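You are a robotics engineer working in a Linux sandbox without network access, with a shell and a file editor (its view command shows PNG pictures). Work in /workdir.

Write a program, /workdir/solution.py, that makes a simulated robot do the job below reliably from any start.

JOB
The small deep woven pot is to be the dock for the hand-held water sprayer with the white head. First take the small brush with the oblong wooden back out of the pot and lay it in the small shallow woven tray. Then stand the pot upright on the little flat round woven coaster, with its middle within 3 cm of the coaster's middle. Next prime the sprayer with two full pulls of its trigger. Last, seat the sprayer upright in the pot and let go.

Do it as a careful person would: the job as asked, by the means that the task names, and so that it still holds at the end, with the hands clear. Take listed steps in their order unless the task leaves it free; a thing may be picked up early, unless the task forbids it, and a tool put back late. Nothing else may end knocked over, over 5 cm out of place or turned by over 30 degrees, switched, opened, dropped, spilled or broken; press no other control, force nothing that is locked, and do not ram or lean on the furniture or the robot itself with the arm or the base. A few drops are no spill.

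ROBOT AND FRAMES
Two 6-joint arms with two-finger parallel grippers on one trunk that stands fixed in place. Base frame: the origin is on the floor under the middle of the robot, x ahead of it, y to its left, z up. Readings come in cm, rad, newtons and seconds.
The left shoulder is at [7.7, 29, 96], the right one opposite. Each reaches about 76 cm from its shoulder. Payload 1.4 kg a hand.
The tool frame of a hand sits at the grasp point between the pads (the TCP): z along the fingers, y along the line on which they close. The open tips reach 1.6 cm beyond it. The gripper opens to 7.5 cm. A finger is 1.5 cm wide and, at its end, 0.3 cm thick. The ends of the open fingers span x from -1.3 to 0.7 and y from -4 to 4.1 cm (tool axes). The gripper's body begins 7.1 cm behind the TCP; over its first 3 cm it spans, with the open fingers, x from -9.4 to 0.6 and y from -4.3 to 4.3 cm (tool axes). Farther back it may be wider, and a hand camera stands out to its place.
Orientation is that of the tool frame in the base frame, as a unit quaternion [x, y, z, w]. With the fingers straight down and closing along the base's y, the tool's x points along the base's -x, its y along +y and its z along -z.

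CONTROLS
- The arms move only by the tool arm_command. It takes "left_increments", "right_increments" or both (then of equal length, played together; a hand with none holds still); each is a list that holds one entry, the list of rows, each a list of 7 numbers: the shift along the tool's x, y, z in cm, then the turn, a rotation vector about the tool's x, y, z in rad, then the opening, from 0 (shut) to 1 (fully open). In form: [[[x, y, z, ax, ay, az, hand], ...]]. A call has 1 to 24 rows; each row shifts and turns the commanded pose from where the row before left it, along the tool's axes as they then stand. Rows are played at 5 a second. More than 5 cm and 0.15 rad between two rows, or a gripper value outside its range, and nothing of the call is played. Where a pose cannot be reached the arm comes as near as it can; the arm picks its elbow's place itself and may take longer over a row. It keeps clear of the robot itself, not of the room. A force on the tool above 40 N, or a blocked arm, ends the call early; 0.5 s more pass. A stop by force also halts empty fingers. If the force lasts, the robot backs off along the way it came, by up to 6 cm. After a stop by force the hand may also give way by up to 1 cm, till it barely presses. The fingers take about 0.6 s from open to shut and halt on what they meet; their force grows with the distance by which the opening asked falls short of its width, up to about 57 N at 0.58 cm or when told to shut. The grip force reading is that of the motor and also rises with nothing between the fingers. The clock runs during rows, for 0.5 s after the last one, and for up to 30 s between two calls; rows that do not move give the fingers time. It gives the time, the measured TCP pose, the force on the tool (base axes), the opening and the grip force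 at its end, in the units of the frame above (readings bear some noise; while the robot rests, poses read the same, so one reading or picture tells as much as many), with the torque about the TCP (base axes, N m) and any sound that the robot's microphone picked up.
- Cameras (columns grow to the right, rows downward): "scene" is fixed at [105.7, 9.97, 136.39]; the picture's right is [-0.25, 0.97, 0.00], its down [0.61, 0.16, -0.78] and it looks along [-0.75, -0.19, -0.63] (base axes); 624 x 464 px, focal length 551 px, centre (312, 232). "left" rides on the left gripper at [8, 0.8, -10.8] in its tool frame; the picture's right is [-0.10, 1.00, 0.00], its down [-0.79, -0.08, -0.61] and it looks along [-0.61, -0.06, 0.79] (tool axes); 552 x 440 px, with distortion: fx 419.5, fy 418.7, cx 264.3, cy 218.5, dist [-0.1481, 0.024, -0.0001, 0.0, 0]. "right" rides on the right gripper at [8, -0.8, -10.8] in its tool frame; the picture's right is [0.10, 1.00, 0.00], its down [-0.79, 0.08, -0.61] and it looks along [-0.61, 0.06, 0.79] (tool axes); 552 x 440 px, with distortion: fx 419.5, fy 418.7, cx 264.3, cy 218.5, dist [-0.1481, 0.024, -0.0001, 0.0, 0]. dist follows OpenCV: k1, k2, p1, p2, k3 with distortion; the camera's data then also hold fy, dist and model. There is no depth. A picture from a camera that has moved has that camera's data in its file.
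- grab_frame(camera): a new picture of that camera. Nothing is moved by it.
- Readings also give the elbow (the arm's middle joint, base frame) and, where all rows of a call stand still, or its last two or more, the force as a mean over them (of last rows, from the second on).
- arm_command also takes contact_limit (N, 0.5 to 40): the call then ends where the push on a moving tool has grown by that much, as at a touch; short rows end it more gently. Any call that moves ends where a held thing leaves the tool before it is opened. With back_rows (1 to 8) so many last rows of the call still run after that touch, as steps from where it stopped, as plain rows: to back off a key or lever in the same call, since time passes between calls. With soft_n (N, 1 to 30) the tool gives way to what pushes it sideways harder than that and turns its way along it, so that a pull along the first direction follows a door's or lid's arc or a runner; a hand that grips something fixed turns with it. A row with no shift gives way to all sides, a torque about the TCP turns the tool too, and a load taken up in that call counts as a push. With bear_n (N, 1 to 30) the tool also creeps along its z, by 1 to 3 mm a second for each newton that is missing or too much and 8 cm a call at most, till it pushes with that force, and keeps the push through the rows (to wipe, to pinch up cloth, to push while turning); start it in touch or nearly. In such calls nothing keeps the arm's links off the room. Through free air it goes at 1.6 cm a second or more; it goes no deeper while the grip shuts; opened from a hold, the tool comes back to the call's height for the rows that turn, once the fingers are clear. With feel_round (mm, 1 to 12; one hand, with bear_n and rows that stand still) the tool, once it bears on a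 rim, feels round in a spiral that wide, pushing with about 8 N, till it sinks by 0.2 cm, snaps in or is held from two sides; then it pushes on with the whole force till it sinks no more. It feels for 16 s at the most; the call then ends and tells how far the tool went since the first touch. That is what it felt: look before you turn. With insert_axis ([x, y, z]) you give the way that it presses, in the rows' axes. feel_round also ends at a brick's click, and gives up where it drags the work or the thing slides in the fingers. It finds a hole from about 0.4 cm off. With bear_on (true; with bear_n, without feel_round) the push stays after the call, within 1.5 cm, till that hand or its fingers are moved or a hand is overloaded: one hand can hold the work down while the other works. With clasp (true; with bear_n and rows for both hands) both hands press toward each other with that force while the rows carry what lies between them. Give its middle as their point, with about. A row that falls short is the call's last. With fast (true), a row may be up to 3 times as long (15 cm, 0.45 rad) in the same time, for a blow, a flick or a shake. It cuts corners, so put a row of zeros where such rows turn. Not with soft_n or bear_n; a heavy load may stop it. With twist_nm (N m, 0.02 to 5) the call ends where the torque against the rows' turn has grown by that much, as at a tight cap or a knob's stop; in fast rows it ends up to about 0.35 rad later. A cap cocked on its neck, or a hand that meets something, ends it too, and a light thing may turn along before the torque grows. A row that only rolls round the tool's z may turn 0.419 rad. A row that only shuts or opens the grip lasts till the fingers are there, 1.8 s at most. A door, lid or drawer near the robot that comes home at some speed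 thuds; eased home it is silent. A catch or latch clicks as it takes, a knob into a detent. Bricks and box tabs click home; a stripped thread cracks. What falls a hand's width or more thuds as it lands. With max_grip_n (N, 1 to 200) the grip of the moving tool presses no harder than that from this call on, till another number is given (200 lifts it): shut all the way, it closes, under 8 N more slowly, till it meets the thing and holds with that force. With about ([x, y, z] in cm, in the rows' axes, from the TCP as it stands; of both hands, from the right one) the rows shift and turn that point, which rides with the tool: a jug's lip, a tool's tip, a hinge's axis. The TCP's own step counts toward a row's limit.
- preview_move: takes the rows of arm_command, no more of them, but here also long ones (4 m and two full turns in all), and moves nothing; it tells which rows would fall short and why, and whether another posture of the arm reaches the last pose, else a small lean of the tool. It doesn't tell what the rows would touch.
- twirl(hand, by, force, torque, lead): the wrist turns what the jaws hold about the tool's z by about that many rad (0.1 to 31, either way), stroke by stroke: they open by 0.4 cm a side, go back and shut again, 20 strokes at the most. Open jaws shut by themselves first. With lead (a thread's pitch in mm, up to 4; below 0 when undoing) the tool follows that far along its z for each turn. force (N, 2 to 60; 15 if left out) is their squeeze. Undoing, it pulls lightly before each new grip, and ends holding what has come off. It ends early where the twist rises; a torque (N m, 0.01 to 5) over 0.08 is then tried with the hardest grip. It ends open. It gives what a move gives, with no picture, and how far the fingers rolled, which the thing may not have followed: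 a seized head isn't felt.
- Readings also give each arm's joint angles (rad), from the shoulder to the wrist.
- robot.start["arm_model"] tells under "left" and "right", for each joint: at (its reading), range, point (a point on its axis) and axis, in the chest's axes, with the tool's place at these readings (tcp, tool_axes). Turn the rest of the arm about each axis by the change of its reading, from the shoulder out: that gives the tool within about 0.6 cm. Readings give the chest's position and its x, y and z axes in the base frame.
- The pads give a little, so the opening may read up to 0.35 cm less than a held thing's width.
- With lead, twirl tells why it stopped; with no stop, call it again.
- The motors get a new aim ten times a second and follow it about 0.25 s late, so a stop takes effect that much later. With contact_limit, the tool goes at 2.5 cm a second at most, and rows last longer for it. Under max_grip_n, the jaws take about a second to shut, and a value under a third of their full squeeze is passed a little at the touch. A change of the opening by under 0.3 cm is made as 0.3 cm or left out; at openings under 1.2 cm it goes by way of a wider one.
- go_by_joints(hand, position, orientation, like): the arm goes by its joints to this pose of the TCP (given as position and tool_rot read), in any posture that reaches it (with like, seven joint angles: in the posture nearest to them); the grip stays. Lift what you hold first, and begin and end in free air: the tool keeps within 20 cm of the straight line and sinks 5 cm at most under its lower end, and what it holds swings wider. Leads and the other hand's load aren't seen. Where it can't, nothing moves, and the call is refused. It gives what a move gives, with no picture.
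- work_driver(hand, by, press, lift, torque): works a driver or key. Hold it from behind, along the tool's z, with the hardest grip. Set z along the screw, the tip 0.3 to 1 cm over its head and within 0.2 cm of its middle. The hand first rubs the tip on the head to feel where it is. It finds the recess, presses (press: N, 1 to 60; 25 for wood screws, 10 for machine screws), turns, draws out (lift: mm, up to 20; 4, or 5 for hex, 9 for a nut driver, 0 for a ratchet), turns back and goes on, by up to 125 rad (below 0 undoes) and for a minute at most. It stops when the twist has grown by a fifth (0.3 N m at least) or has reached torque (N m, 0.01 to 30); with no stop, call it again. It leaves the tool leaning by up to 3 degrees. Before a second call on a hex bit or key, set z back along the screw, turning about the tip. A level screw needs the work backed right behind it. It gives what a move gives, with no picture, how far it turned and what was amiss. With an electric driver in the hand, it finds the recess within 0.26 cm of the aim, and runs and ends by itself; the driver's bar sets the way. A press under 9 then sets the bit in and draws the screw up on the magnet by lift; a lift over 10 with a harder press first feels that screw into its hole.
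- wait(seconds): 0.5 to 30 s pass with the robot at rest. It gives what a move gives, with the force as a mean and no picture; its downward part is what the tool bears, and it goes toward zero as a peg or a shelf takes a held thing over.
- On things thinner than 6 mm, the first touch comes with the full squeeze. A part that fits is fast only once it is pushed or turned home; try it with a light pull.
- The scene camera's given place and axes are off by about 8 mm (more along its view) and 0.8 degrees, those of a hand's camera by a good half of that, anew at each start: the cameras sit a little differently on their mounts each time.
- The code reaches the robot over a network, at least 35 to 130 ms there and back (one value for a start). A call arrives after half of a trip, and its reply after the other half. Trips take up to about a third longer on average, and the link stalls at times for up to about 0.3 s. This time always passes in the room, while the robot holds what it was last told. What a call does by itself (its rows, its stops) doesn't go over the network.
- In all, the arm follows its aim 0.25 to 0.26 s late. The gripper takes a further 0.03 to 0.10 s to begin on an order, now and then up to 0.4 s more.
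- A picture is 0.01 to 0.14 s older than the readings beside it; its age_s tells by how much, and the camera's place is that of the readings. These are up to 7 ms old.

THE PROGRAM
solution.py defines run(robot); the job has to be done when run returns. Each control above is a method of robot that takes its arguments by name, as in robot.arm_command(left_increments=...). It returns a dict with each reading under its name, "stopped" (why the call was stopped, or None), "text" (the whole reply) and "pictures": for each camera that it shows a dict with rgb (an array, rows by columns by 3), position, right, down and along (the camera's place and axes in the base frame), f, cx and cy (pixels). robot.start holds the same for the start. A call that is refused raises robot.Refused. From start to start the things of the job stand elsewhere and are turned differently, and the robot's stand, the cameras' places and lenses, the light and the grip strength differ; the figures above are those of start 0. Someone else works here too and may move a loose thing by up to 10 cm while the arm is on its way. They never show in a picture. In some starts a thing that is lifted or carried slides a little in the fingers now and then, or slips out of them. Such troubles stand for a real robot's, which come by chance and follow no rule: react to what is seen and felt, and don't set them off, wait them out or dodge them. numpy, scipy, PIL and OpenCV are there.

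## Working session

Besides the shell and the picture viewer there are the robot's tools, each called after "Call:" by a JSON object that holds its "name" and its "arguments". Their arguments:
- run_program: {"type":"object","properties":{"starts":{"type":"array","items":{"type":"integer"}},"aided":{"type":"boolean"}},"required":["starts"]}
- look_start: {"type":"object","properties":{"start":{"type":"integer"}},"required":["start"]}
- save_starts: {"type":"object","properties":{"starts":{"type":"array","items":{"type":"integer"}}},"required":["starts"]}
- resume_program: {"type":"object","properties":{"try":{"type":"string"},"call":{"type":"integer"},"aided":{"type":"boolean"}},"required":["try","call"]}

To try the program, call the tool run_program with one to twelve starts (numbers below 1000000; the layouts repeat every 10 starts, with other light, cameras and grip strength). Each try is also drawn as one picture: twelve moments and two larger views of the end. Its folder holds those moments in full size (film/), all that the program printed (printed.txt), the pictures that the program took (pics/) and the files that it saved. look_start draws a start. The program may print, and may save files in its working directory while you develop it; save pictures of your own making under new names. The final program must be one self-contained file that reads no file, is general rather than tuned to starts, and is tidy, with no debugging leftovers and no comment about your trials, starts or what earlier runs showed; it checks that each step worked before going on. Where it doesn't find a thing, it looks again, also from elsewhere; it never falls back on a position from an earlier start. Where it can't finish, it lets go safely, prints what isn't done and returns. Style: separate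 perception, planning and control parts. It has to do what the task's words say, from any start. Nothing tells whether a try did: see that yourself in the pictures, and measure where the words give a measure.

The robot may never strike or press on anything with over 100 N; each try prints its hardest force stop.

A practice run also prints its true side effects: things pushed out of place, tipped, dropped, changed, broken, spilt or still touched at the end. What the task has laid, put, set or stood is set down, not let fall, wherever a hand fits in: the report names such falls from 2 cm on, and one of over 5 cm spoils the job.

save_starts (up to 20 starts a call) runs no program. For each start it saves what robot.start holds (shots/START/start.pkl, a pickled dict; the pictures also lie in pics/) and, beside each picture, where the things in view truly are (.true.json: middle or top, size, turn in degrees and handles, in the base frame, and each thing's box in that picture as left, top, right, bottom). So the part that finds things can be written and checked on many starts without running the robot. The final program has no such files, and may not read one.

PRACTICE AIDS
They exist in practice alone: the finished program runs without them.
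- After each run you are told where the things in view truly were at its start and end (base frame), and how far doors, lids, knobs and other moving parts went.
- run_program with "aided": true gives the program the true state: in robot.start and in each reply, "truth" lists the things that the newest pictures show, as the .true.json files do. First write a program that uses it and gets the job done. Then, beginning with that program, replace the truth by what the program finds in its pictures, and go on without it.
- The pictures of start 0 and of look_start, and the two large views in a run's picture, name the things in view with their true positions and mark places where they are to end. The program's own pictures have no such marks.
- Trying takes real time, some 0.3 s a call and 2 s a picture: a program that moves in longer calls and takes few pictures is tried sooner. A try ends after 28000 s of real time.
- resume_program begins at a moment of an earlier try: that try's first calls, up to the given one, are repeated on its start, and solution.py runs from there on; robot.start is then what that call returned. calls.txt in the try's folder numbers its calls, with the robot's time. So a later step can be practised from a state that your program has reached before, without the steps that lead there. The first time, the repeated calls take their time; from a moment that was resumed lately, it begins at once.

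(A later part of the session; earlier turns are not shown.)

Call:
{"name": "run_program", "arguments": {"starts": [320,321,322,323,324,325,326,327,328,329]}}

```text
start 320: the program ran to its end; ended at 181 s after 131 calls; force stops 0; side effects: none; picture: runs/032_start320/film.png
truly, at the start (base frame, cm): small bristle brush middle [39.2, -4.0, 74.1], turned -90.0 degrees; small woven tray middle [37.7, -23.3, 73.1], turned -164.0 degrees; woven pot middle [39.2, -4.0, 75.0], turned -90.0 degrees; woven coaster middle [63.7, -3.6, 72.2], turned 13.0 degrees; trigger of the sprayer middle [52.2, 15.9, 89.1], turned to -0.0 degrees (shut 0.0, open 20.0); water sprayer middle [52.2, 12.0, 79.8], turned -90.0 degrees; woven pot top [39.2, -4.0, 72.3], turned -90.0 degrees; spray head of the water sprayer middle [52.2, 13.7, 83.1], turned -90.0 degrees
truly, at the end (base frame, cm): small bristle brush middle [37.9, -23.0, 74.1], turned -120.0 degrees; small woven tray middle [37.7, -23.3, 73.1], turned -164.0 degrees; woven pot middle [64.2, -3.2, 75.3], turned -110.0 degrees; woven coaster middle [63.7, -3.6, 72.2], turned 13.0 degrees; trigger of the sprayer middle [67.5, 0.4, 89.9], turned to -0.0 degrees (shut 0.0, open 20.0); water sprayer middle [65.6, -3.0, 80.6], turned -119.0 degrees; lid middle [46.0, -54.0, 83.9], turned -90.0 degrees; peeled vine middle [30.6, 52.6, 72.1]; whole vine middle [45.1, 46.3, 72.4]; whole vine middle [46.2, 47.0, 72.4]; wood varnish tin middle [46.0, -54.0, 77.8], turned -90.0 degrees; whole vine middle [46.1, 55.9, 72.4]; whole vine middle [36.3, 61.3, 72.4]; paint brush middle [58.2, -42.0, 72.8], turned 85.0 degrees
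truly, parts that move: trigger of the sprayer turns from 0 (shut) to 20 (open) degrees: -0 at the start, -0 to 20 on the way, -0 at the end
The job is done.

start 321: the program ran to its end; ended at 185 s after 132 calls; force stops 0; side effects: none; picture: runs/032_start321/film.png
truly, at the start (base frame, cm): small bristle brush middle [38.1, 1.0, 74.1], turned -90.0 degrees; small woven tray middle [38.0, -25.3, 73.1], turned -1.0 degrees; woven pot middle [38.1, 1.0, 75.0], turned -90.0 degrees; woven coaster middle [61.7, 1.9, 72.2], turned -115.0 degrees; trigger of the sprayer middle [51.1, 20.9, 89.1], turned to -0.0 degrees (shut 0.0, open 20.0); water sprayer middle [51.1, 17.0, 79.8], turned -90.0 degrees; woven pot top [38.1, 1.0, 72.3], turned -90.0 degrees; spray head of the water sprayer middle [51.1, 18.7, 83.1], turned -90.0 degrees
truly, at the end (base frame, cm): small bristle brush middle [38.5, -25.2, 74.1], turned -139.0 degrees; small woven tray middle [38.0, -25.3, 73.1], turned -1.0 degrees; woven pot middle [62.4, 1.9, 75.3], turned -110.0 degrees; woven coaster middle [61.7, 1.9, 72.2], turned -115.0 degrees; trigger of the sprayer middle [65.3, 5.4, 89.9], turned to -0.0 degrees (shut 0.0, open 20.0); water sprayer middle [63.2, 2.1, 80.6], turned -121.0 degrees; lid middle [46.0, -49.0, 83.9], turned -90.0 degrees; wood varnish tin middle [46.0, -49.0, 77.8], turned -90.0 degrees; whole vine middle [45.1, 51.3, 72.4]; whole vine middle [46.2, 52.0, 72.4]; peeled vine middle [30.6, 57.5, 72.1]; paint brush middle [57.1, -37.0, 72.8], turned 85.0 degrees; whole vine middle [36.3, 66.3, 72.4]
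truly, parts that move: trigger of the sprayer turns from 0 (shut) to 20 (open) degrees: -0 at the start, -0 to 20 on the way, -0 at the end
The job is done.

start 322: the program ran to its end; ended at 182 s after 129 calls; force stops 0; side effects: none; picture: runs/032_start322/film.png
truly, at the start (base frame, cm): small bristle brush middle [47.0, -11.8, 74.1], turned -90.0 degrees; small woven tray middle [45.0, -32.4, 73.1], turned 90.0 degrees; woven pot middle [47.0, -11.8, 75.0], turned -90.0 degrees; woven coaster middle [67.9, -13.2, 72.2], turned -130.0 degrees; trigger of the sprayer middle [60.0, 8.1, 89.1], turned to -0.0 degrees (shut 0.0, open 20.0); water sprayer middle [60.0, 4.2, 79.8], turned -90.0 degrees; woven pot top [47.0, -11.8, 72.3], turned -90.0 degrees; lid middle [46.0, -49.0, 83.9], turned -90.0 degrees; whole vine middle [45.1, 51.3, 72.4]; spray head of the water sprayer middle [60.0, 5.9, 83.1], turned -90.0 degrees; whole vine middle [46.2, 52.0, 72.4]; peeled vine middle [30.6, 57.5, 72.1]; short piece of vine middle [34.2, 60.3, 72.1]; wood varnish tin middle [46.0, -49.0, 77.8], turned -90.0 degrees
truly, at the end (base frame, cm): small bristle brush middle [45.2, -32.3, 74.1], turned -140.0 degrees; small woven tray middle [45.0, -32.4, 73.1], turned 90.0 degrees; woven pot middle [68.7, -13.1, 75.3], turned -100.0 degrees; woven coaster middle [67.9, -13.2, 72.2], turned -130.0 degrees; trigger of the sprayer middle [72.0, -9.5, 89.9], turned to -0.0 degrees (shut 0.0, open 20.0); water sprayer middle [69.6, -12.7, 80.6], turned -126.0 degrees; lid middle [46.0, -49.0, 83.9], turned -90.0 degrees; wood varnish tin middle [46.0, -49.0, 77.8], turned -90.0 degrees; whole vine middle [45.1, 51.3, 72.4]; peeled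 vine middle [30.6, 57.5, 72.1]; whole vine middle [46.2, 52.0, 72.4]; paint brush middle [66.0, -49.8, 72.8], turned 85.0 degrees
truly, parts that move: trigger of the sprayer turns from 0 (shut) to 20 (open) degrees: -0 at the start, -0 to 20 on the way, -0 at the end
The job is done.

start 323: the program ran to its end; ended at 187 s after 128 calls; force stops 0; side effects: none; picture: runs/032_start323/film.png
truly, at the start (base frame, cm): small bristle brush middle [48.0, -9.0, 74.1], turned -90.0 degrees; small woven tray middle [50.3, -29.3, 73.1], turned -66.0 degrees; woven pot middle [48.0, -9.0, 75.0], turned -90.0 degrees; woven coaster middle [69.9, -5.9, 72.2], turned -134.0 degrees; trigger of the sprayer middle [61.0, 10.9, 89.1], turned to -0.0 degrees (shut 0.0, open 20.0); water sprayer middle [61.0, 7.0, 79.8], turned -90.0 degrees; woven pot top [48.0, -9.0, 72.3], turned -90.0 degrees; spray head of the water sprayer middle [61.0, 8.7, 83.1], turned -90.0 degrees
truly, at the end (base frame, cm): small bristle brush middle [50.8, -29.1, 74.1], turned -139.0 degrees; small woven tray middle [50.3, -29.3, 73.1], turned -66.0 degrees; woven pot middle [70.3, -5.5, 75.3], turned -118.0 degrees; woven coaster middle [69.9, -5.9, 72.2], turned -134.0 degrees; trigger of the sprayer middle [73.3, -2.5, 89.9], turned to -0.0 degrees (shut 0.0, open 20.0); water sprayer middle [71.0, -5.7, 80.6], turned -127.0 degrees; woven pot top [70.3, -5.5, 72.7], turned -118.0 degrees; whole vine middle [50.1, 41.3, 72.4]; whole vine middle [51.2, 42.0, 72.4]; lid middle [51.0, -59.0, 83.9], turned -90.0 degrees; whole vine middle [41.3, 56.3, 72.4]; whole vine middle [51.2, 50.9, 72.4]; wood varnish tin middle [51.0, -59.0, 77.8], turned -90.0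 degrees; long whole vine middle [35.3, 67.5, 72.2]; whole vine middle [45.0, 66.3, 72.7]; paint brush middle [67.0, -47.0, 72.8], turned 85.0 degrees
truly, parts that move: trigger of the sprayer turns from 0 (shut) to 20 (open) degrees: -0 at the start, -0 to 20 on the way, -0 at the end
The job is done.

start 324: the program ran to its end; ended at 183 s after 130 calls; force stops 0; side effects: none; picture: runs/032_start324/film.png
truly, at the start (base frame, cm): small bristle brush middle [47.0, -10.2, 74.1], turned -90.0 degrees; small woven tray middle [39.5, -27.1, 73.1], turned 92.0 degrees; woven pot middle [47.0, -10.2, 75.0], turned -90.0 degrees; woven coaster middle [71.1, -15.9, 72.2], turned 167.0 degrees; trigger of the sprayer middle [60.0, 9.7, 89.1], turned to -0.0 degrees (shut 0.0, open 20.0); water sprayer middle [60.0, 5.8, 79.8], turned -90.0 degrees; woven pot top [47.0, -10.2, 72.3], turned -90.0 degrees; spray head of the water sprayer middle [60.0, 7.5, 83.1], turned -90.0 degrees; lid middle [46.0, -49.0, 83.9], turned -90.0 degrees; wood varnish tin middle [46.0, -49.0, 77.8], turned -90.0 degrees
truly, at the end (base frame, cm): small bristle brush middle [40.0, -26.9, 74.1], turned -139.0 degrees; small woven tray middle [39.5, -27.1, 73.1], turned 92.0 degrees; woven pot middle [71.3, -15.9, 75.3], turned -89.0 degrees; trigger of the sprayer middle [75.0, -12.7, 89.9], turned to -0.0 degrees (shut 0.0, open 20.0); water sprayer middle [72.6, -15.8, 80.6], turned -128.0 degrees; lid middle [46.0, -49.0, 83.9], turned -90.0 degrees; wood varnish tin middle [46.0, -49.0, 77.8], turned -90.0 degrees; whole vine middle [45.1, 51.3, 72.4]; whole vine middle [46.2, 52.0, 72.4]; peeled vine middle [30.6, 57.5, 72.1]; whole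 vine middle [36.3, 66.3, 72.4]
truly, parts that move: trigger of the sprayer turns from 0 (shut) to 20 (open) degrees: -0 at the start, -0 to 20 on the way, -0 at the end
The job is done.

start 325: the program ran to its end; ended at 217 s after 150 calls; force stops 0; side effects: none; picture: runs/032_start325/film.png
truly, at the start (base frame, cm): small bristle brush middle [47.0, 16.5, 74.1], turned -90.0 degrees; small woven tray middle [43.3, -13.7, 73.1], turned -148.0 degrees; woven pot middle [47.0, 16.5, 75.0], turned -90.0 degrees; woven coaster middle [68.6, 13.4, 72.2], turned -164.0 degrees; trigger of the sprayer middle [60.0, 36.4, 89.1], turned to -0.0 degrees (shut 0.0, open 20.0); water sprayer middle [60.0, 32.5, 79.8], turned -90.0 degrees; woven pot top [47.0, 16.5, 72.3], turned -90.0 degrees; spray head of the water sprayer middle [60.0, 34.2, 83.1], turned -90.0 degrees
truly, at the end (base frame, cm): small bristle brush middle [43.5, -14.0, 74.1], turned -68.0 degrees; small woven tray middle [43.3, -13.7, 73.1], turned -147.0 degrees; woven pot middle [69.0, 13.3, 75.3], turned -97.0 degrees; woven coaster middle [68.6, 13.4, 72.2], turned -164.0 degrees; trigger of the sprayer middle [73.6, 13.6, 89.9], turned to -0.0 degrees (shut 0.0, open 20.0); water sprayer middle [69.7, 12.9, 80.6], turned -170.0 degrees; lid middle [46.0, -49.0, 83.9], turned -90.0 degrees; wood varnish tin middle [46.0, -49.0, 77.8], turned -90.0 degrees; whole vine middle [45.1, 51.3, 72.4]; peeled vine middle [30.6, 57.5, 72.1]; whole vine middle [46.2, 52.0, 72.4]; whole vine middle [46.2, 60.9, 72.4]; whole vine middle [36.3, 66.3, 72.4]; paint brush middle [66.0, -21.5, 72.8], turned 85.0 degrees
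truly, parts that move: trigger of the sprayer turns from 0 (shut) to 20 (open) degrees: -0 at the start, -0 to 20 on the way, -0 at the end
The job is done.

start 326: the program ran to its end; ended at 239 s after 152 calls; force stops 0; side effects: none; picture: runs/032_start326/film.png
truly, at the start (base frame, cm): small bristle brush middle [54.6, -9.0, 74.1], turned -90.0 degrees; small woven tray middle [59.3, -30.2, 73.1], turned -170.0 degrees; woven pot middle [54.6, -9.0, 75.0], turned -90.0 degrees; woven coaster middle [74.1, -5.2, 72.2], turned -151.0 degrees; trigger of the sprayer middle [67.6, 10.9, 89.1], turned to -0.0 degrees (shut 0.0, open 20.0); water sprayer middle [67.6, 7.0, 79.8], turned -90.0 degrees; woven pot top [54.6, -9.0, 72.3], turned -90.0 degrees; spray head of the water sprayer middle [67.6, 8.7, 83.1], turned -90.0 degrees
truly, at the end (base frame, cm): small bristle brush middle [59.0, -30.3, 74.1], turned -154.0 degrees; small woven tray middle [59.3, -30.2, 73.1], turned -170.0 degrees; woven pot middle [74.3, -5.2, 75.3], turned -69.0 degrees; trigger of the sprayer middle [78.0, -2.6, 89.9], turned to -0.0 degrees (shut 0.0, open 20.0); water sprayer middle [75.1, -5.1, 80.6], turned -139.0 degrees; peeled vine middle [30.6, 47.5, 72.1]; whole vine middle [45.1, 41.3, 72.4]; whole vine middle [46.2, 42.0, 72.4]; lid middle [46.0, -59.0, 83.9], turned -90.0 degrees; whole vine middle [46.2, 50.9, 72.4]; whole vine middle [36.3, 56.3, 72.4]; wood varnish tin middle [46.0, -59.0, 77.8], turned -90.0 degrees; whole vine middle [40.0, 66.3, 72.7]; long whole vine middle [30.3, 67.5, 72.2]
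truly, parts that move: trigger of the sprayer turns from 0 (shut) to 20 (open) degrees: -0 at the start, -0 to 20 on the way, -0 at the end
The job is done.

start 327: the program ran to its end; ended at 253 s after 179 calls; force stops 0; side effects: none; picture: runs/032_start327/film.png
truly, at the start (base frame, cm): small bristle brush middle [52.0, -3.9, 74.1], turned -90.0 degrees; small woven tray middle [44.3, -23.5, 73.1], turned 112.0 degrees; woven pot middle [52.0, -3.9, 75.0], turned -90.0 degrees; woven coaster middle [72.4, 0.2, 72.2], turned -27.0 degrees; trigger of the sprayer middle [65.0, 16.0, 89.1], turned to -0.0 degrees (shut 0.0, open 20.0); water sprayer middle [65.0, 12.1, 79.8], turned -90.0 degrees; woven pot top [52.0, -3.9, 72.3], turned -90.0 degrees; spray head of the water sprayer middle [65.0, 13.8, 83.1], turned -90.0 degrees
truly, at the end (base frame, cm): small bristle brush middle [44.9, -23.2, 74.1], turned -118.0 degrees; small woven tray middle [44.3, -23.5, 73.1], turned 112.0 degrees; woven pot middle [72.5, 0.1, 75.3], turned -57.0 degrees; trigger of the sprayer middle [76.1, 3.1, 89.9], turned to -0.0 degrees (shut 0.0, open 20.0); water sprayer middle [73.0, 0.6, 80.6], turned -141.0 degrees; peeled vine middle [35.6, 47.6, 72.1]; whole vine middle [50.1, 41.3, 72.4]; whole vine middle [51.2, 42.0, 72.4]; whole vine middle [41.3, 56.3, 72.4]; lid middle [51.0, -59.0, 83.9], turned -90.0 degrees; whole vine middle [51.1, 50.9, 72.4]; wood varnish tin middle [51.0, -59.0, 77.8], turned -90.0 degrees; long whole vine middle [35.3, 67.5, 72.2]; whole vine middle [45.0, 66.3, 72.7]
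truly, parts that move: trigger of the sprayer turns from 0 (shut) to 20 (open) degrees: -0 at the start, -0 to 20 on the way, -0 at the end
The job is done.

start 328: the program ran to its end; ended at 204 s after 136 calls; force stops 0; side effects: none; picture: runs/032_start328/film.png
truly, at the start (base frame, cm): small bristle brush middle [47.0, 1.9, 74.1], turned -90.0 degrees; small woven tray middle [43.6, -22.7, 73.1], turned -8.0 degrees; woven pot middle [47.0, 1.9, 75.0], turned -90.0 degrees; woven coaster middle [66.3, 2.2, 72.2], turned -152.0 degrees; trigger of the sprayer middle [60.0, 21.8, 89.1], turned to -0.0 degrees (shut 0.0, open 20.0); water sprayer middle [60.0, 17.9, 79.8], turned -90.0 degrees; woven pot top [47.0, 1.9, 72.3], turned -90.0 degrees; spray head of the water sprayer middle [60.0, 19.6, 83.1], turned -90.0 degrees; whole vine middle [45.1, 46.3, 72.4]
truly, at the end (base frame, cm): small bristle brush middle [43.9, -22.8, 74.1], turned -119.0 degrees; small woven tray middle [43.6, -22.7, 73.1], turned -8.0 degrees; woven pot middle [67.0, 2.2, 75.3], turned -116.0 degrees; woven coaster middle [66.3, 2.2, 72.2], turned -152.0 degrees; trigger of the sprayer middle [70.0, 5.5, 89.9], turned to -0.0 degrees (shut 0.0, open 20.0); water sprayer middle [68.0, 2.1, 80.6], turned -120.0 degrees; peeled vine middle [30.6, 52.5, 72.1]; whole vine middle [45.1, 46.3, 72.4]; whole vine middle [46.2, 47.0, 72.4]; wood varnish tin middle [46.0, -54.0, 77.8], turned -90.0 degrees; whole vine middle [46.2, 55.9, 72.4]; whole vine middle [36.3, 61.3, 72.4]; paint brush middle [66.0, -36.1, 72.8], turned 85.0 degrees
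truly, parts that move: trigger of the sprayer turns from 0 (shut) to 20 (open) degrees: -0 at the start, -0 to 20 on the way, -0 at the end
The job is done.

start 329: the program ran to its end; ended at 226 s after 151 calls; force stops 0; side effects: none; picture: runs/032_start329/film.png
truly, at the start (base frame, cm): small bristle brush middle [47.0, -0.6, 74.1], turned -90.0 degrees; small woven tray middle [46.9, -31.9, 73.1], turned -36.0 degrees; woven pot middle [47.0, -0.6, 75.0], turned -90.0 degrees; woven coaster middle [64.7, -1.4, 72.2], turned 11.0 degrees; trigger of the sprayer middle [60.0, 19.3, 89.1], turned to -0.0 degrees (shut 0.0, open 20.0); water sprayer middle [60.0, 15.4, 79.8], turned -90.0 degrees; woven pot top [47.0, -0.6, 72.3], turned -90.0 degrees; spray head of the water sprayer middle [60.0, 17.1, 83.1], turned -90.0 degrees
truly, at the end (base frame, cm): small bristle brush middle [47.1, -31.9, 74.1], turned -139.0 degrees; small woven tray middle [46.9, -31.9, 73.1], turned -36.0 degrees; woven pot middle [65.2, -1.2, 75.3], turned -110.0 degrees; woven coaster middle [64.7, -1.4, 72.2], turned 11.0 degrees; trigger of the sprayer middle [68.9, 1.8, 89.9], turned to -0.0 degrees (shut 0.0, open 20.0); water sprayer middle [66.2, -1.1, 80.6], turned -133.0 degrees; peeled vine middle [30.6, 47.6, 72.1]; whole vine middle [45.1, 41.3, 72.4]; whole vine middle [46.2, 42.0, 72.4]; lid middle [46.0, -59.0, 83.9], turned -90.0 degrees; whole vine middle [46.1, 50.9, 72.4]; wood varnish tin middle [46.0, -59.0, 77.8], turned -90.0 degrees; long whole vine middle [30.3, 67.5, 72.2]; paint brush middle [66.0, -38.6, 72.8], turned 85.0 degrees
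truly, parts that move: trigger of the sprayer turns from 0 (shut) to 20 (open) degrees: -0 at the start, -0 to 20 on the way, -0 at the end
The job is done.
```

```bash
cd /workdir/runs; for d in 032_start32*; do echo "== $d"; cat $d/printed.txt | head -8; done 2>&1 | tail -50; ls 032_start325
```

```text
== 032_start320
The job is done.
== 032_start321
The job is done.
== 032_start322
The job is done.
== 032_start323
The job is done.
== 032_start324
The job is done.
== 032_start325
The job is done.
== 032_start326
The job is done.
== 032_start327
The job is done.
== 032_start328
The job is done.
== 032_start329
The job is done.
calls.txt
film
film.png
pics
printed.txt
solution.py
```

View /workdir/runs/032_start327/film.png

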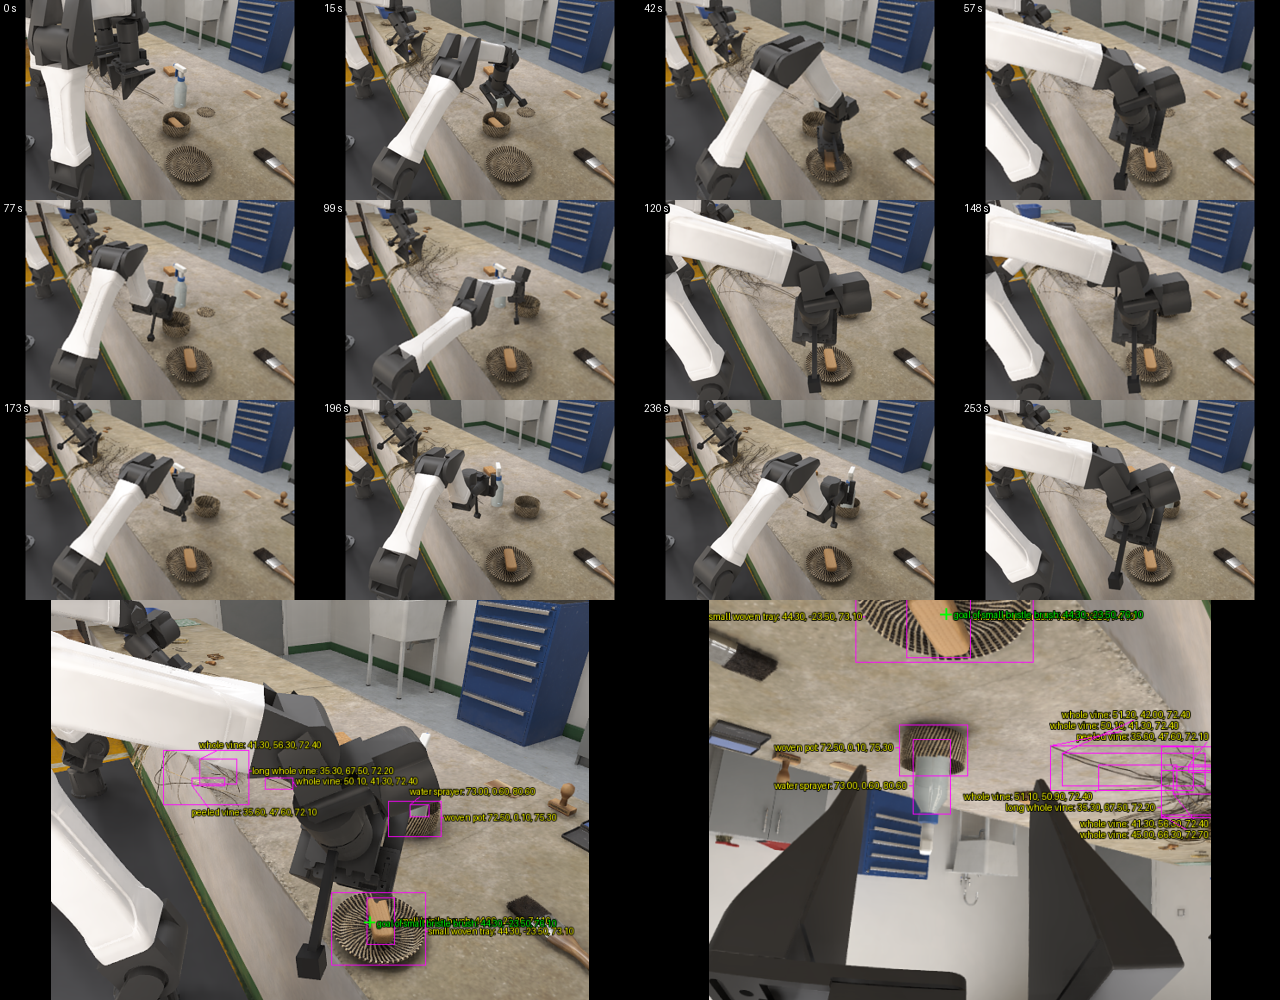

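```bash
cd /workdir; sed -n 1050,1586p solution.py
```

```text
        Gives a hand, its grip and the sprayer's turns step by step; None if that is needless or out of reach.
        """
        askew, grips = np.arctan2(-grip.way[1], -grip.way[0]), GRIPS["sprayer"]
        if abs(askew) < ASKEW:
            return None
        turns = pose(rotation=turn("z", np.linspace(0, askew, int(abs(askew) / (3 * DEG)) + 2)))
        places = self.world.place("sprayer") @ turns
        costs = np.array([self.reach_cost(hand, "sprayer", places, grips, 0).max(0) for hand in HANDS])
        hand, best = np.unravel_index(np.argmin(costs + [grip.cost for grip in grips]), costs.shape)
        return (HANDS[hand], grips[best], turns[1:]) if np.isfinite(costs[hand, best]) else None

    # ---- ways ----

    def transit(self, hand, tool):
        """Tool poses that take an empty hand to a pose by its joints, clear of everything."""
        world, arm = self.world, self.world.arms[hand]

        def detours(end):
            back = -np.array([np.cos(arm.bearing(end)), np.sin(arm.bearing(end)), 0])
            shifts = np.array([up * UP + inward * back for up, inward in ((8, 0), (16, 5), (5, 10), (14, 18))])
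            postures = self.posture(hand, shifted(end, shifts))[0].clip(*(arm.limits + (0.1, -0.1)).T)
            return [[]] + [[posture] for posture in postures]

        start, goal, best = world.posture[hand], self.posture(hand, tool)[0], (np.inf,)
        middles = ([], [self.posture(hand, self.rest(hand, self.MIDDLE))[0]])
        for middle, leave, arrive in itertools.product(middles, detours(world.tool(hand)), detours(tool)):
            knots = np.array([start, *leave, *middle, *arrive, goal])
            way = np.r_[0, np.cumsum(np.linalg.norm(np.diff(knots, axis=0) * (45, 45, 30, 20, 15, 10), axis=1))]
            if way[-1] / 100 < best[0]:
                samples = np.linspace(0, way[-1], int(way[-1] / 2.5) + 2)
                postures = np.stack([np.interp(samples, way, column) for column in knots.T], -1)
                room = self.room(hand, postures, FULL_OPENING)
                wanted = np.minimum(room[0] + 0.15 * samples, room[-1] + 0.15 * samples[::-1]).clip(None, 5)
                lack = (wanted - room).max()
                best = min(best, (way[-1] / 100 + lack, lack, postures), key=lambda option: option[0])
        if best[1] > 3.5:
            raise Setback("there is no free way for the arm")
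        return list(arm.tool(best[2][1:]) @ world.hand_error(hand, best[2][1:]))

    def heights(self, name, places):
        """How far each pose of a load on its way has to be raised to clear the table and all things."""
        lifts = np.arange(-8, 26, 0.5)
        points = apply(places, POINTS[name][::3] if len(POINTS[name]) > 60 else POINTS[name])
        points = points + lifts[:, None, None, None] * UP
        free = points[..., 2].min(-1) > TABLE_Z + self.OVER_TABLE - 0.3
        for other in self.world.standing():
            room = clearance(points, other, self.world.place(other), solid=True).min(-1)
            ends = room[lifts == 0][0, [0, -1]]
            free &= room > min([2.2, *ends[ends > 0.7] - 0.2])
        return lifts[len(lifts) - np.argmin(np.vstack([free[::-1], 0 * free[:1]]), axis=0).clip(1)]

    def carry(self, hand, goal):
        """Tool poses that take the load straight up, and then over and down to just above a goal."""
        world, name = self.world, self.world.held[hand]
        start, end = world.tool(hand), goal @ inv(world.place(name)) @ world.tool(hand)
        shares = np.linspace(0, 1, int(way_length(start, end, 8) / 1.5) + 6)[:, None]
        across = np.cross(UP, (end - start)[:3, 3])
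        rotations = start[:3, :3] @ rotation_of(shares * vector_of(start[:3, :3].T @ end[:3, :3]))
        best = (np.inf, None)
        for bow in (0, -0.2, 0.2, -0.45, 0.45, -0.8, 0.8):
            if 2 * abs(bow) + 0.3 * (max(start[2, 3], end[2, 3]) - TABLE_Z) > best[0]:
                break
            spots = start[:3, 3] + shares * (end - start)[:3, 3] + bow * 2 * shares * (1 - shares) * across
            needed = spots[:, 2] + self.heights(name, pose(spots, rotations) @ inv(end) @ goal)
            for extra, steep in itertools.product((0, 4, 10), (True, False)):
                heights = needed + extra * (4 * shares * (1 - shares))[:, 0] ** 0.5
                heights = np.maximum.accumulate(heights[::-1])[::-1] if steep else heights
                spots[:, 2] = (heights - 1.5 * np.linalg.norm(spots[:, None, :2] - spots[:, :2], axis=-1)).max(1)
                postures, slack = self.posture(hand, pose(spots, rotations))
                room = self.room(hand, postures, world.opening[hand]).min()
                cost = (0.3 * (spots[:, 2].max() - TABLE_Z) + 2 * abs(bow) + (not steep)
                        + max(0, 3 - room) ** 2 + max(0, 1 - slack.min()) ** 2)
                if room > 0 and slack.min() > -1.5 and cost < best[0]:
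                    best = (cost, list(pose(spots, rotations)))
        if best[1] is None:
            raise Setback(f"there is no free way for the {name}")
        return best[1]


# ======================================================================================
# Control
# ======================================================================================

class Hands:
    """Moves the arms. Goals are true poses; the hands' errors are taken off here.

    The joints are soft, so every call starts from the measured posture, and the command has to be
    ahead of that: by the play that friction leaves each joint, and by the sag under a load.
    """

    ROW_TURN = 0.12
    STRETCHED = 0.7                                                 # bend of the elbow under which the arm swings
    PLAY = DEG * np.array([0.2, 0.62, 0.45, 0.42, 0.32, 0.3])       # the shoulder's at a reach of 50 cm
    STIFFNESS = np.array([8000, 8000, 8000, 1000, 1000, 1000])      # N cm per rad

    def __init__(self, robot, world):
        self.robot, self.world = robot, world
        self.asked = dict.fromkeys(HANDS, 1.0)
        self.sag, self.play = dict.fromkeys(HANDS, np.zeros(6)), dict.fromkeys(HANDS, np.zeros(6))
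        self.widths = {}        # for a hand with a load: the openings that tell of a good hold
        self.heard = ""

    def command(self, hand):
        """The pose that the hand is told to hold."""
        return self.world.arms[hand].tool(self.world.posture[hand] + self.sag[hand] + self.play[hand])

    def send(self, hand, commands, play, **options):
        """Plays one row for each of these commanded poses; tells whether the arm went all the way."""
        world = self.world
        rows = [[*six_of(inv(last) @ command).tolist(), self.asked[hand]]
                for last, command in itertools.pairwise([self.command(hand), *commands])]
        reply = self.robot.arm_command(**{hand + "_increments": [rows]}, **options)
        world.take_readings(reply)
        self.heard, short = str(reply.get("heard", "")), "out of reach" in reply["text"]
        self.play[hand] = np.zeros(6) if reply["stopped"] else play
        if hand not in world.held or reply["stopped"]:
            self.sag[hand] = np.zeros(6)
        elif not short:
            self.sag[hand] = world.arms[hand].posture(commands[-1])[0] - world.posture[hand] - play
        if hand in self.widths and not (self.holds(hand) and reply[hand + "_finger_force"] > 10):
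            del self.widths[hand]
            raise Setback(f"the {world.held[hand]} has slipped")
        if reply["stopped"] and not (hand in self.widths and "blocked" in reply["stopped"]):
            raise Setback(f"the {hand} arm was {reply['stopped']}")
        return not (short or reply["stopped"])

    def holds(self, hand):
        return self.widths[hand][0] < self.world.opening[hand] < self.widths[hand][1]

    def divided(self, start, ends, step):
        """Poses along straight lines through the ends, at most a row apart."""
        poses = []
        for end in ends:
            count = int(way_length(start, end, step / self.ROW_TURN) / step) + 1
            spin = vector_of(start[:3, :3].T @ end[:3, :3])
            poses += [pose((start + share * (end - start))[:3, 3], start[:3, :3] @ rotation_of(share * spin))
                      for share in np.arange(1, count + 1) / count]
            start = end
        return poses

    def advance(self, hand, reads, step, weight=0.0):
        """One call through these poses as they are to be read, taking up the play and a new weight.

        A stretched arm is given time to stop swinging, since the readings don't show all of that.
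        """
        arm, last, play, commands = self.world.arms[hand], self.world.posture[hand], self.play[hand], []
        levers = (arm.tool(last + 1e-4 * np.eye(6)) - arm.tool(last))[:, 2, 3] / 1e-4
        sag = self.sag[hand] + weight * levers / self.STIFFNESS
        for read in reads:
            posture = arm.posture(read)[0]
            most = self.PLAY * (1, gap(read, pose(arm.base)) / 50, 1, 1, 1, 1)
            play, last = np.clip(play + 4 * (posture - last), -most, most), posture
            commands.append(arm.tool(posture + sag + play))
        commands = self.divided(self.command(hand), commands, step)
        if min(last[2], self.world.posture[hand][2]) < arm.straight + self.STRETCHED:
            commands += 3 * commands[-1:]
        return self.send(hand, commands[:24], play)

    def follow(self, hand, tools, step, per_call=18):
        """Goes through these poses by at most this many cm a row; tells whether the arm went all the way."""
        way = self.divided(self.world.read[hand], self.world.as_read(hand, np.array(tools)), step)
        return all(self.advance(hand, way[i:i + per_call], 1.1 * step) for i in range(0, len(way), per_call))

    def miss(self, hand, tool, height_counts=1.0):
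        now = self.world.tool(hand)
        return way_length(now, shifted(tool, (1 - height_counts) * (now - tool)[2, 3] * UP), 12)

    def settle(self, hand, tool, within, step=1.5, tries=3, height_counts=0.6, at_most=np.inf):
        """Goes to a pose, and makes up for what the soft joints leave undone.

        A hand that stays farther off than at_most has met something: it takes its push back and tells False.
        """
        asked = np.eye(4)
        for _ in range(tries):
            if self.miss(hand, tool, height_counts) > within:
                asked = asked @ inv(self.world.tool(hand)) @ tool
                self.follow(hand, [tool], step)
                if self.miss(hand, tool, height_counts) > at_most:
                    self.follow(hand, [self.world.tool(hand) @ inv(asked)], step)
                    return False
        return True

    def set_opening(self, hand, opening, rows=2, force=200):
        """Opens or shuts the fingers, anew if they are stopped, and gives the opening that they come to."""
        self.asked[hand] = float(opening / FULL_OPENING)
        try:
            self.send(hand, rows * [self.command(hand)], self.play[hand], max_grip_n=force)
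        except Setback:
            self.send(hand, rows * [self.command(hand)], self.play[hand], max_grip_n=force)
        return self.world.opening[hand]

    def take_weight(self, hand, weight):
        """Lifts a load clear of the ground, so that the hand stays level while the weight comes on it."""
        start = self.world.read[hand]
        self.advance(hand, [shifted(start, height * UP) for height in (0.7, 1.6, 2.5)], 1.3, weight)

    def touch_down(self, hand, depth):
        """Lowers the load until it stands, and lets the ground take its weight over."""
        lowest = self.world.tool(hand)[2, 3] - depth
        for _ in range(int(depth / 0.4) + 1):
            before = self.world.tool(hand)
            self.follow(hand, [shifted(before, -0.7 * UP)], 0.4)
            if not lowest < self.world.tool(hand)[2, 3] < before[2, 3] - 0.2:
                break
        self.send(hand, self.divided(self.command(hand), [self.world.read[hand]], 0.8)[:24], np.zeros(6))


class Skills:
    """Looking, taking and putting down, each with its own checks."""

    SWEEP = ((55, 0), (42, -22), (42, 22), (68, -22), (68, 22))

    def __init__(self, robot):
        self.robot, self.world = robot, World(robot.start)
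        self.eyes, self.planner = Eyes(robot, self.world), Planner(self.world)
        self.hands = Hands(robot, self.world)
        self.exits = {}         # for a hand that is among the things: its way out
        self.grip = None        # with which that hand works
        self.origin = None      # where its load was taken from
        self.loose = set()      # things that were taken and have not been put down as planned
        self.missing = []       # things that the last search did not find

    # ---- looking ----

    def go(self, hand, tool):
        for _ in range(3):
            if self.hands.follow(hand, self.planner.transit(hand, tool), 4.0):
                return
            self.hands.follow(hand, [shifted(self.world.tool(hand), 3 * UP)], 1.5)
        raise Setback(f"the {hand} arm falls short")

    def watch(self, hand, point):
        tool = self.planner.rest(hand, point)
        if self.hands.miss(hand, tool) > 3:
            self.go(hand, tool)

    def look_down_on(self, name):
        """Brings a camera over the spot where a thing has fallen."""
        spot = self.world.place(name)[:3, 3]
        hand, tool = self.planner.overhead(spot)
        self.watch(other_hand(hand), spot)
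        self.go(hand, tool)

    def find(self, *names):
        """Makes sure that these things have just been seen, if need be from other places."""
        world, idle = self.world, [hand for hand in HANDS if hand not in self.exits]
        for name in set(names) & set(FALLS) & world.lost & set(world.standing()):
            with self.tolerance(f"Looking down on the {name}"):
                self.look_down_on(name)
        seen = self.eyes.look("scene", *(HANDS if world.lost & set(names) else ()))
        self.missing = [name for name in names if not seen[name]]
        near = [world.place(name)[:3, 3] for name in self.missing if name in world.anchor]
        for count, spot in enumerate(near + [np.array([x, y, TABLE_Z]) for x, y in self.SWEEP]):
            if not self.missing:
                return
            for name in self.missing * (count == len(near)):
                world.lose(name)
            for hand in idle:
                self.watch(hand, spot)
            seen = self.eyes.look("scene", *HANDS)
            self.missing = [name for name in self.missing if not seen[name]]
        if self.missing:
            raise Setback("can't find the " + " or the ".join(self.missing))

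    # ---- taking ----

    def reach(self, hand, name, grip, within):
        """Brings the open fingers round a thing; the hand's own camera has to see it on the way."""
        world, hands, planned = self.world, self.hands, self.world.place(name)

        def aim(distance):
            return world.place(name) @ shifted(grip.tool, distance * grip.way)

        def close_in(distance, within, **how):
            if not hands.settle(hand, aim(distance), within, at_most=within + (1.0 if distance else 0.7), **how):
                world.lose(name)
                raise Setback(f"the fingers do not get round the {name}")

        self.watch(other_hand(hand), planned[:3, 3])
        self.go(hand, aim(STAND_OFF))
        hands.set_opening(hand, grip.opening)
        self.exits[hand], self.grip = [aim(STAND_OFF)], grip
        views = 0
        for distance in (STAND_OFF, 5.5, 3.2):
            close_in(distance, 0.5, tries=2)
            seen = distance < STAND_OFF and hand in self.eyes.look(hand)[name]
            seen = seen or hand in self.eyes.look("scene", hand)[name]
            views += seen
            if way_length(planned, world.place(name), 12) > 4:
                raise Setback(f"the {name} is not where it was")
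            if not seen and (views < 2 if distance < 5 else distance < STAND_OFF and not views):
                world.lose(name)
                raise Setback(f"the {hand} camera does not show the {name}")
        close_in(3.2, within)
        close_in(0, within, step=0.8)
        self.exits[hand] = [aim(STAND_OFF / 2), aim(STAND_OFF)]

    def leave(self, hand):
        """Opens the fingers and draws them back from among the things."""
        if hand in self.exits:
            if self.hands.asked[hand] < self.grip.opening / FULL_OPENING:
                self.hands.set_opening(hand, self.grip.opening, rows=4)
            self.hands.follow(hand, self.exits.pop(hand), 1.0, per_call=3)

    def grasp(self, hand, name, grip):
        world = self.world
        self.planner.tried.append((hand, world.place(name) @ grip.tool))
        self.reach(hand, name, grip, 0.4)
        hold = grip.held.copy()
        hold[2, 3] = (inv(world.place(name)) @ world.tool(hand))[2, 3]
        self.grip, self.origin = grip._replace(held=hold), world.place(name)
        if not grip.widths[0] < self.hands.set_opening(hand, 0, force=grip.force) < grip.widths[1]:
            world.lose(name)
            raise Setback(f"the fingers missed the {name}")
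        self.planner.tried.pop()
        world.take(hand, name, hold)
        self.hands.widths[hand] = grip.widths

    def swivel(self, name, hand, grip, turns):
        """Turns a thing where it stands."""
        self.grasp(hand, name, grip)
        self.hands.follow(hand, self.origin @ turns @ inv(self.origin) @ self.world.tool(hand), 0.8, per_call=5)
        self.release(hand)

    def pick(self, hand, name, grip):
        world = self.world
        self.grasp(hand, name, grip)
        self.loose.add(name)
        lifted = shifted(world.tool(hand), self.planner.lift(name) * UP)
        self.hands.take_weight(hand, WEIGHT[name])
        self.hands.settle(hand, lifted, 1.5, step=1.8, tries=1)

    # ---- putting down ----

    def put(self, hand, goals_now):
        """Carries the load over the best of its goals, looks where that is now, and sets it down."""
        world, hands, name = self.world, self.hands, self.world.held[hand]
        for _ in range(4):
            goals = goals_now()
            cost, goal = self.planner.best_goal(hand, name, self.grip, goals)
            if np.isinf(cost):
                raise Setback(f"the {name} can't be put down there")
            way = self.planner.carry(hand, goal)
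            hands.follow(hand, way, 1.8, per_call=5)
            self.eyes.look("scene", hand, other_hand(hand))
            shift = (goals_now()[0][0] - goals[0][0])[:3, 3]
            if np.linalg.norm(shift) < 1.5 and gap(way[-1], world.tool(hand)) < 2.5:
                break
        else:
            raise Setback(f"the {name} does not get to its place")
        tool = shifted(goal, shift) @ inv(world.place(name)) @ world.tool(hand)
        hands.settle(hand, shifted(tool, (way[-1] - tool)[2, 3] * UP), 0.4, height_counts=0.2)
        if gap(tool, world.tool(hand)) > 1.5:
            raise Setback(f"the {name} does not get over its place")
        hands.follow(hand, [shifted(tool, 1.2 * UP)], 1.0)
        hands.follow(hand, [shifted(tool, 0.5 * UP)], 0.8)
        hands.touch_down(hand, 2.5)
        self.loose.discard(name)
        self.release(hand)

    def release(self, hand):
        """Lets the load go. Fingers that hold it farther up first sink a little, so that it can't hang on them."""
        world, name, tool = self.world, self.world.held[hand], self.world.tool(hand)
        way = world.place(name)[:3, :3] @ self.grip.way
        world.release(hand)
        excess = (tool - world.place(name) @ self.grip.tool)[2, 3]
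        if self.hands.widths.pop(hand, None) and 1 < excess < 6:
            tool = shifted(tool, -excess / 3 * UP)
        self.exits[hand] = [tool, shifted(tool, 3 * way[2] * UP), shifted(tool, STAND_OFF * way)]
        self.leave(hand)

    def still_holds(self, hand):
        """Tells whether the load is in the fingers; after a slip they may have caught it farther up."""
        world, hands = self.world, self.hands
        if hand in world.held and hand not in hands.widths and world.opening[hand] > THINNEST:
            width = hands.set_opening(hand, 0, rows=4, force=self.grip.force)
            if width > THINNEST:
                hands.widths[hand] = (width / 2, width + 1)
                world.slide(hand)
                self.grip = self.grip._replace(held=inv(world.place(world.held[hand])) @ world.tool(hand))
        return hand in hands.widths

    def set_aside(self, hand):
        """Frees a hand after a setback: what it still holds is put down, where it came from if possible."""
        world, name = self.world, self.world.held[hand]
        back = self.origin[None], np.zeros(1)
        for goals in (back, self.planner.parking(name)):
            if self.still_holds(hand) and gap(world.place(name), self.origin) > 2:
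                with self.tolerance(f"Putting the {name} aside"):
                    self.eyes.look("scene", *HANDS)
                    self.put(hand, lambda: goals)
        if self.still_holds(hand):
            with self.tolerance(f"Setting the {name} down"):
                self.hands.touch_down(hand, world.place(name)[2, 3] - TABLE_Z + 3)
        if hand in world.held:
            world.lose(name)
            self.release(hand)

    @contextlib.contextmanager
    def tolerance(self, doing):
        try:
            yield
        except (Setback, self.robot.Refused) as trouble:
            print(f"{doing}: {trouble}")

    def let_go(self):
        """Empties the hands and draws them back; each gets a second try."""
        for hand in 2 * HANDS:
            with self.tolerance("Letting go"):
                if hand in self.world.held:
                    self.set_aside(hand)
                self.leave(hand)

    def withdraw(self):
        for hand in HANDS:
            with self.tolerance("Withdrawing"):
                self.watch(hand, self.planner.MIDDLE)


# ======================================================================================
# The job
# ======================================================================================

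# Whether a step is done, its words, the things that have to be seen for it, and how it is done.
Step = namedtuple("Step", "done text things action")


class Job(Skills):
    """Does whichever step is the first that the pictures do not show as done."""

    ROUNDS = 18
    ON_TARGET = {"brush": 3.8, "pot": 2.0, "sprayer": 2.5}      # cm from the base's middle
    POT_LIMIT = 2.8     # will do for the pot after one try to better it, or once priming has begun

    def __init__(self, robot):
        super().__init__(robot)
        self.pulls = 0
        self.parked = []
        self.limits = dict(self.ON_TARGET)

    def run(self):
        for cameras in (["scene"], HANDS):
            self.eyes.study([Picture(camera, self.robot.start["pictures"][camera]) for camera in cameras])
        for _ in range(self.ROUNDS):
            step = self.steps_left()[0]
            with self.tolerance(f"Trying to {step.text}"):
                if not step.action:
                    self.withdraw()
                self.find(*step.things)
                if step.text != self.steps_left()[0].text:
                    continue
                if not step.action:
                    print("The job is done.")
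                    return
                step.action()
            self.let_go()
        self.withdraw()
        print("Not done: " + "; ".join(step.text for step in self.steps_left()))

    def rests(self, name, base):
        world = self.world
        return (not world.lost & {name, base} and name not in self.loose and lean_of(world.place(name)) < 10 * DEG
                and gap(world.place(name), world.place(base)) < self.limits[name])

    def coaster_covered(self):
        """Whether the pot is seen to hide the coaster, or may do so because that is nowhere else."""
        world = self.world
        return "coaster" in self.missing or (not world.lost & {"pot", "coaster"} and world.base_of("pot") == "coaster")

    def steps_left(self):
        def placing(text, name, base):
            things = [name] if base == "coaster" and self.coaster_covered() else [name, base]
            return Step(self.rests(name, base), text, things, lambda: self.bring(name, base))

        steps = [placing("lay the brush in the tray", "brush", "tray"),
                 placing("stand the pot on the coaster", "pot", "coaster"),
                 Step(self.pulls >= 2, "prime the sprayer", ["sprayer"], self.prime),
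                 placing("seat the sprayer in the pot", "sprayer", "pot"),
                 Step(False, "check the result", ["tray", "brush", "pot", "sprayer"], None)]
        return [step for step in steps if not step.done]

    def move(self, name, goals_now):
        """Takes a thing to one of its goals; tells whether a hand can do that."""
        choice = self.planner.transfer(name, goals_now())
        if choice and name == "sprayer" and (squaring := self.planner.squaring(choice.grip)):
            self.swivel(name, *squaring)
            self.find(name)
            choice = self.planner.transfer(name, goals_now())
        if choice:
            self.pick(choice.hand, name, choice.grip)
            self.put(choice.hand, goals_now)
            self.eyes.look(choice.hand)
            self.find(name)
        return bool(choice)

    def park(self, name):
        """Stands a thing free on the table, to get it out of the way or to take it in another way."""
        goals = self.planner.parking(name)
        if self.parked.count(name) >= 3 or not self.move(name, lambda: goals):
            self.world.lose(name)
            raise Setback(f"no hand can take the {name} to its place")
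        self.parked.append(name)

    def bring(self, name, base):
        world = self.world
        if name == "pot" and self.coaster_covered():
            self.limits["pot"] = self.POT_LIMIT
        if name == "pot" and "sprayer" in world.anchor and world.base_of("sprayer") == "pot":
            self.park("sprayer")
        elif base in world.lost or not self.move(name, lambda: self.planner.goals(name, base)):
            self.park(name)

    def prime(self):
        world = self.world
        self.limits["pot"] = self.POT_LIMIT
        choices = self.planner.choices("sprayer", GRIPS["trigger"])
        if not choices:
            return self.park("sprayer")
        _, hand, grip = choices[0]
        self.planner.tried.append((hand, world.place("sprayer") @ grip.tool))
        self.reach(hand, "sprayer", grip, 0.25)
        while self.pulls < 2:
            width = self.hands.set_opening(hand, 0, rows=8, force=grip.force)
            pulled = "click" in self.hands.heard and grip.widths[0] < width < grip.widths[1]
            self.pulls += pulled
            self.hands.set_opening(hand, FULL_OPENING, rows=8)
            # A pull walks the sprayer toward its nozzle; the fingers follow, to leave it standing free.
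            world.expect("sprayer", world.place("sprayer") @ pose((0.45, 0, 0)))
            self.hands.follow(hand, [world.place("sprayer") @ grip.tool], 0.8)
            self.exits[hand] = [world.place("sprayer") @ shifted(grip.tool, STAND_OFF * grip.way)]
            if not pulled:
                raise Setback("the trigger was not pulled all the way")
        self.planner.tried.pop()


def run(robot):
    Job(robot).run()
```

```bash
cd /workdir/runs; cmp 032_start320/solution.py ../solution.py && echo "same file as tried"; head -c 900 032_start327/calls.txt; echo; for d in 032_start32*; do echo "$d clicks=$(grep -c -i click $d/calls.txt) thuds=$(grep -c -i thud $d/calls.txt) stopped=$(grep -c -i -E 'stopped|blocked|left the' $d/calls.txt)"; done 2>&1 | tail -12
python - <<'E' 2>&1 | tail -14
import numpy as np
# brush, tray, pot, coaster, sprayer: true end places as reported (coaster: start place where hidden at the end)
R={320:[(37.9,-23.0),(37.7,-23.3),(64.2,-3.2),(63.7,-3.6),(65.6,-3.0)],
321:[(38.5,-25.2),(38.0,-25.3),(62.4,1.9),(61.7,1.9),(63.2,2.1)],
322:[(45.2,-32.3),(45.0,-32.4),(68.7,-13.1),(67.9,-13.2),(69.6,-12.7)],
323:[(50.8,-29.1),(50.3,-29.3),(70.3,-5.5),(69.9,-5.9),(71.0,-5.7)],
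324:[(40.0,-26.9),(39.5,-27.1),(71.3,-15.9),(71.1,-15.9),(72.6,-15.8)],
325:[(43.5,-14.0),(43.3,-13.7),(69.0,13.3),(68.6,13.4),(69.7,12.9)],
326:[(59.0,-30.3),(59.3,-30.2),(74.3,-5.2),(74.1,-5.2),(75.1,-5.1)],
327:[(44.9,-23.2),(44.3,-23.5),(72.5,0.1),(72.4,0.2),(73.0,0.6)],
328:[(43.9,-22.8),(43.6,-22.7),(67.0,2.2),(66.3,2.2),(68.0,2.1)],
329:[(47.1,-31.9),(46.9,-31.9),(65.2,-1.2),(64.7,-1.4),(66.2,-1.1)]}
for k,v in R.items():
    v=np.array(v); d=lambda a,b: round(float(np.linalg.norm(v[a]-v[b])),1)
    print(k,'brush-tray',d(0,1),'pot-coaster',d(2,3),'sprayer-pot',d(4,2))
E
```

```text
same file as tried
1 0.9 s grab_frame
2 5.5 s arm_command
3 7.5 s arm_command
4 11.8 s arm_command
5 13.0 s arm_command
6 13.8 s arm_command
7 14.7 s arm_command
8 14.8 s grab_frame
9 14.9 s grab_frame
10 17.4 s arm_command
11 18.2 s arm_command
12 18.3 s grab_frame
13 20.1 s arm_command
14 20.2 s grab_frame
15 21.6 s arm_command
16 23.4 s arm_command
17 24.4 s arm_command
18 25.8 s arm_command
19 27.2 s arm_command
20 28.6 s arm_command
21 30.5 s arm_command
22 32.1 s arm_command
23 33.7 s arm_command
24 35.3 s arm_command
25 36.2 s arm_command
26 36.3 s grab_frame
27 36.4 s grab_frame
28 36.5 s grab_frame
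29 38.0 s arm_command
30 39.6 s arm_command
31 40.6 s arm_command
32 42.0 s arm_command
33 43.0 s arm_command
34 44.0 s arm_command
35 45.5 s arm_command
36 47.0 s arm_command
37 48.4 s arm_command
38 49.5 s arm_command
39 50.5 s arm_command
40 50.6 s grab_frame
41 50.9 s grab_frame
42 51.2 s grab_frame
032_start320 clicks=0 thuds=0 stopped=0
032_start321 clicks=0 thuds=0 stopped=0
032_start322 clicks=0 thuds=0 stopped=0
032_start323 clicks=0 thuds=0 stopped=0
032_start324 clicks=0 thuds=0 stopped=0
032_start325 clicks=0 thuds=0 stopped=0
032_start326 clicks=0 thuds=0 stopped=0
032_start327 clicks=0 thuds=0 stopped=0
032_start328 clicks=0 thuds=0 stopped=0
032_start329 clicks=0 thuds=0 stopped=0
320 brush-tray 0.4 pot-coaster 0.6 sprayer-pot 1.4
321 brush-tray 0.5 pot-coaster 0.7 sprayer-pot 0.8
322 brush-tray 0.2 pot-coaster 0.8 sprayer-pot 1.0
323 brush-tray 0.5 pot-coaster 0.6 sprayer-pot 0.7
324 brush-tray 0.5 pot-coaster 0.2 sprayer-pot 1.3
325 brush-tray 0.4 pot-coaster 0.4 sprayer-pot 0.8
326 brush-tray 0.3 pot-coaster 0.2 sprayer-pot 0.8
327 brush-tray 0.7 pot-coaster 0.1 sprayer-pot 0.7
328 brush-tray 0.3 pot-coaster 0.7 sprayer-pot 1.0
329 brush-tray 0.2 pot-coaster 0.5 sprayer-pot 1.0
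```

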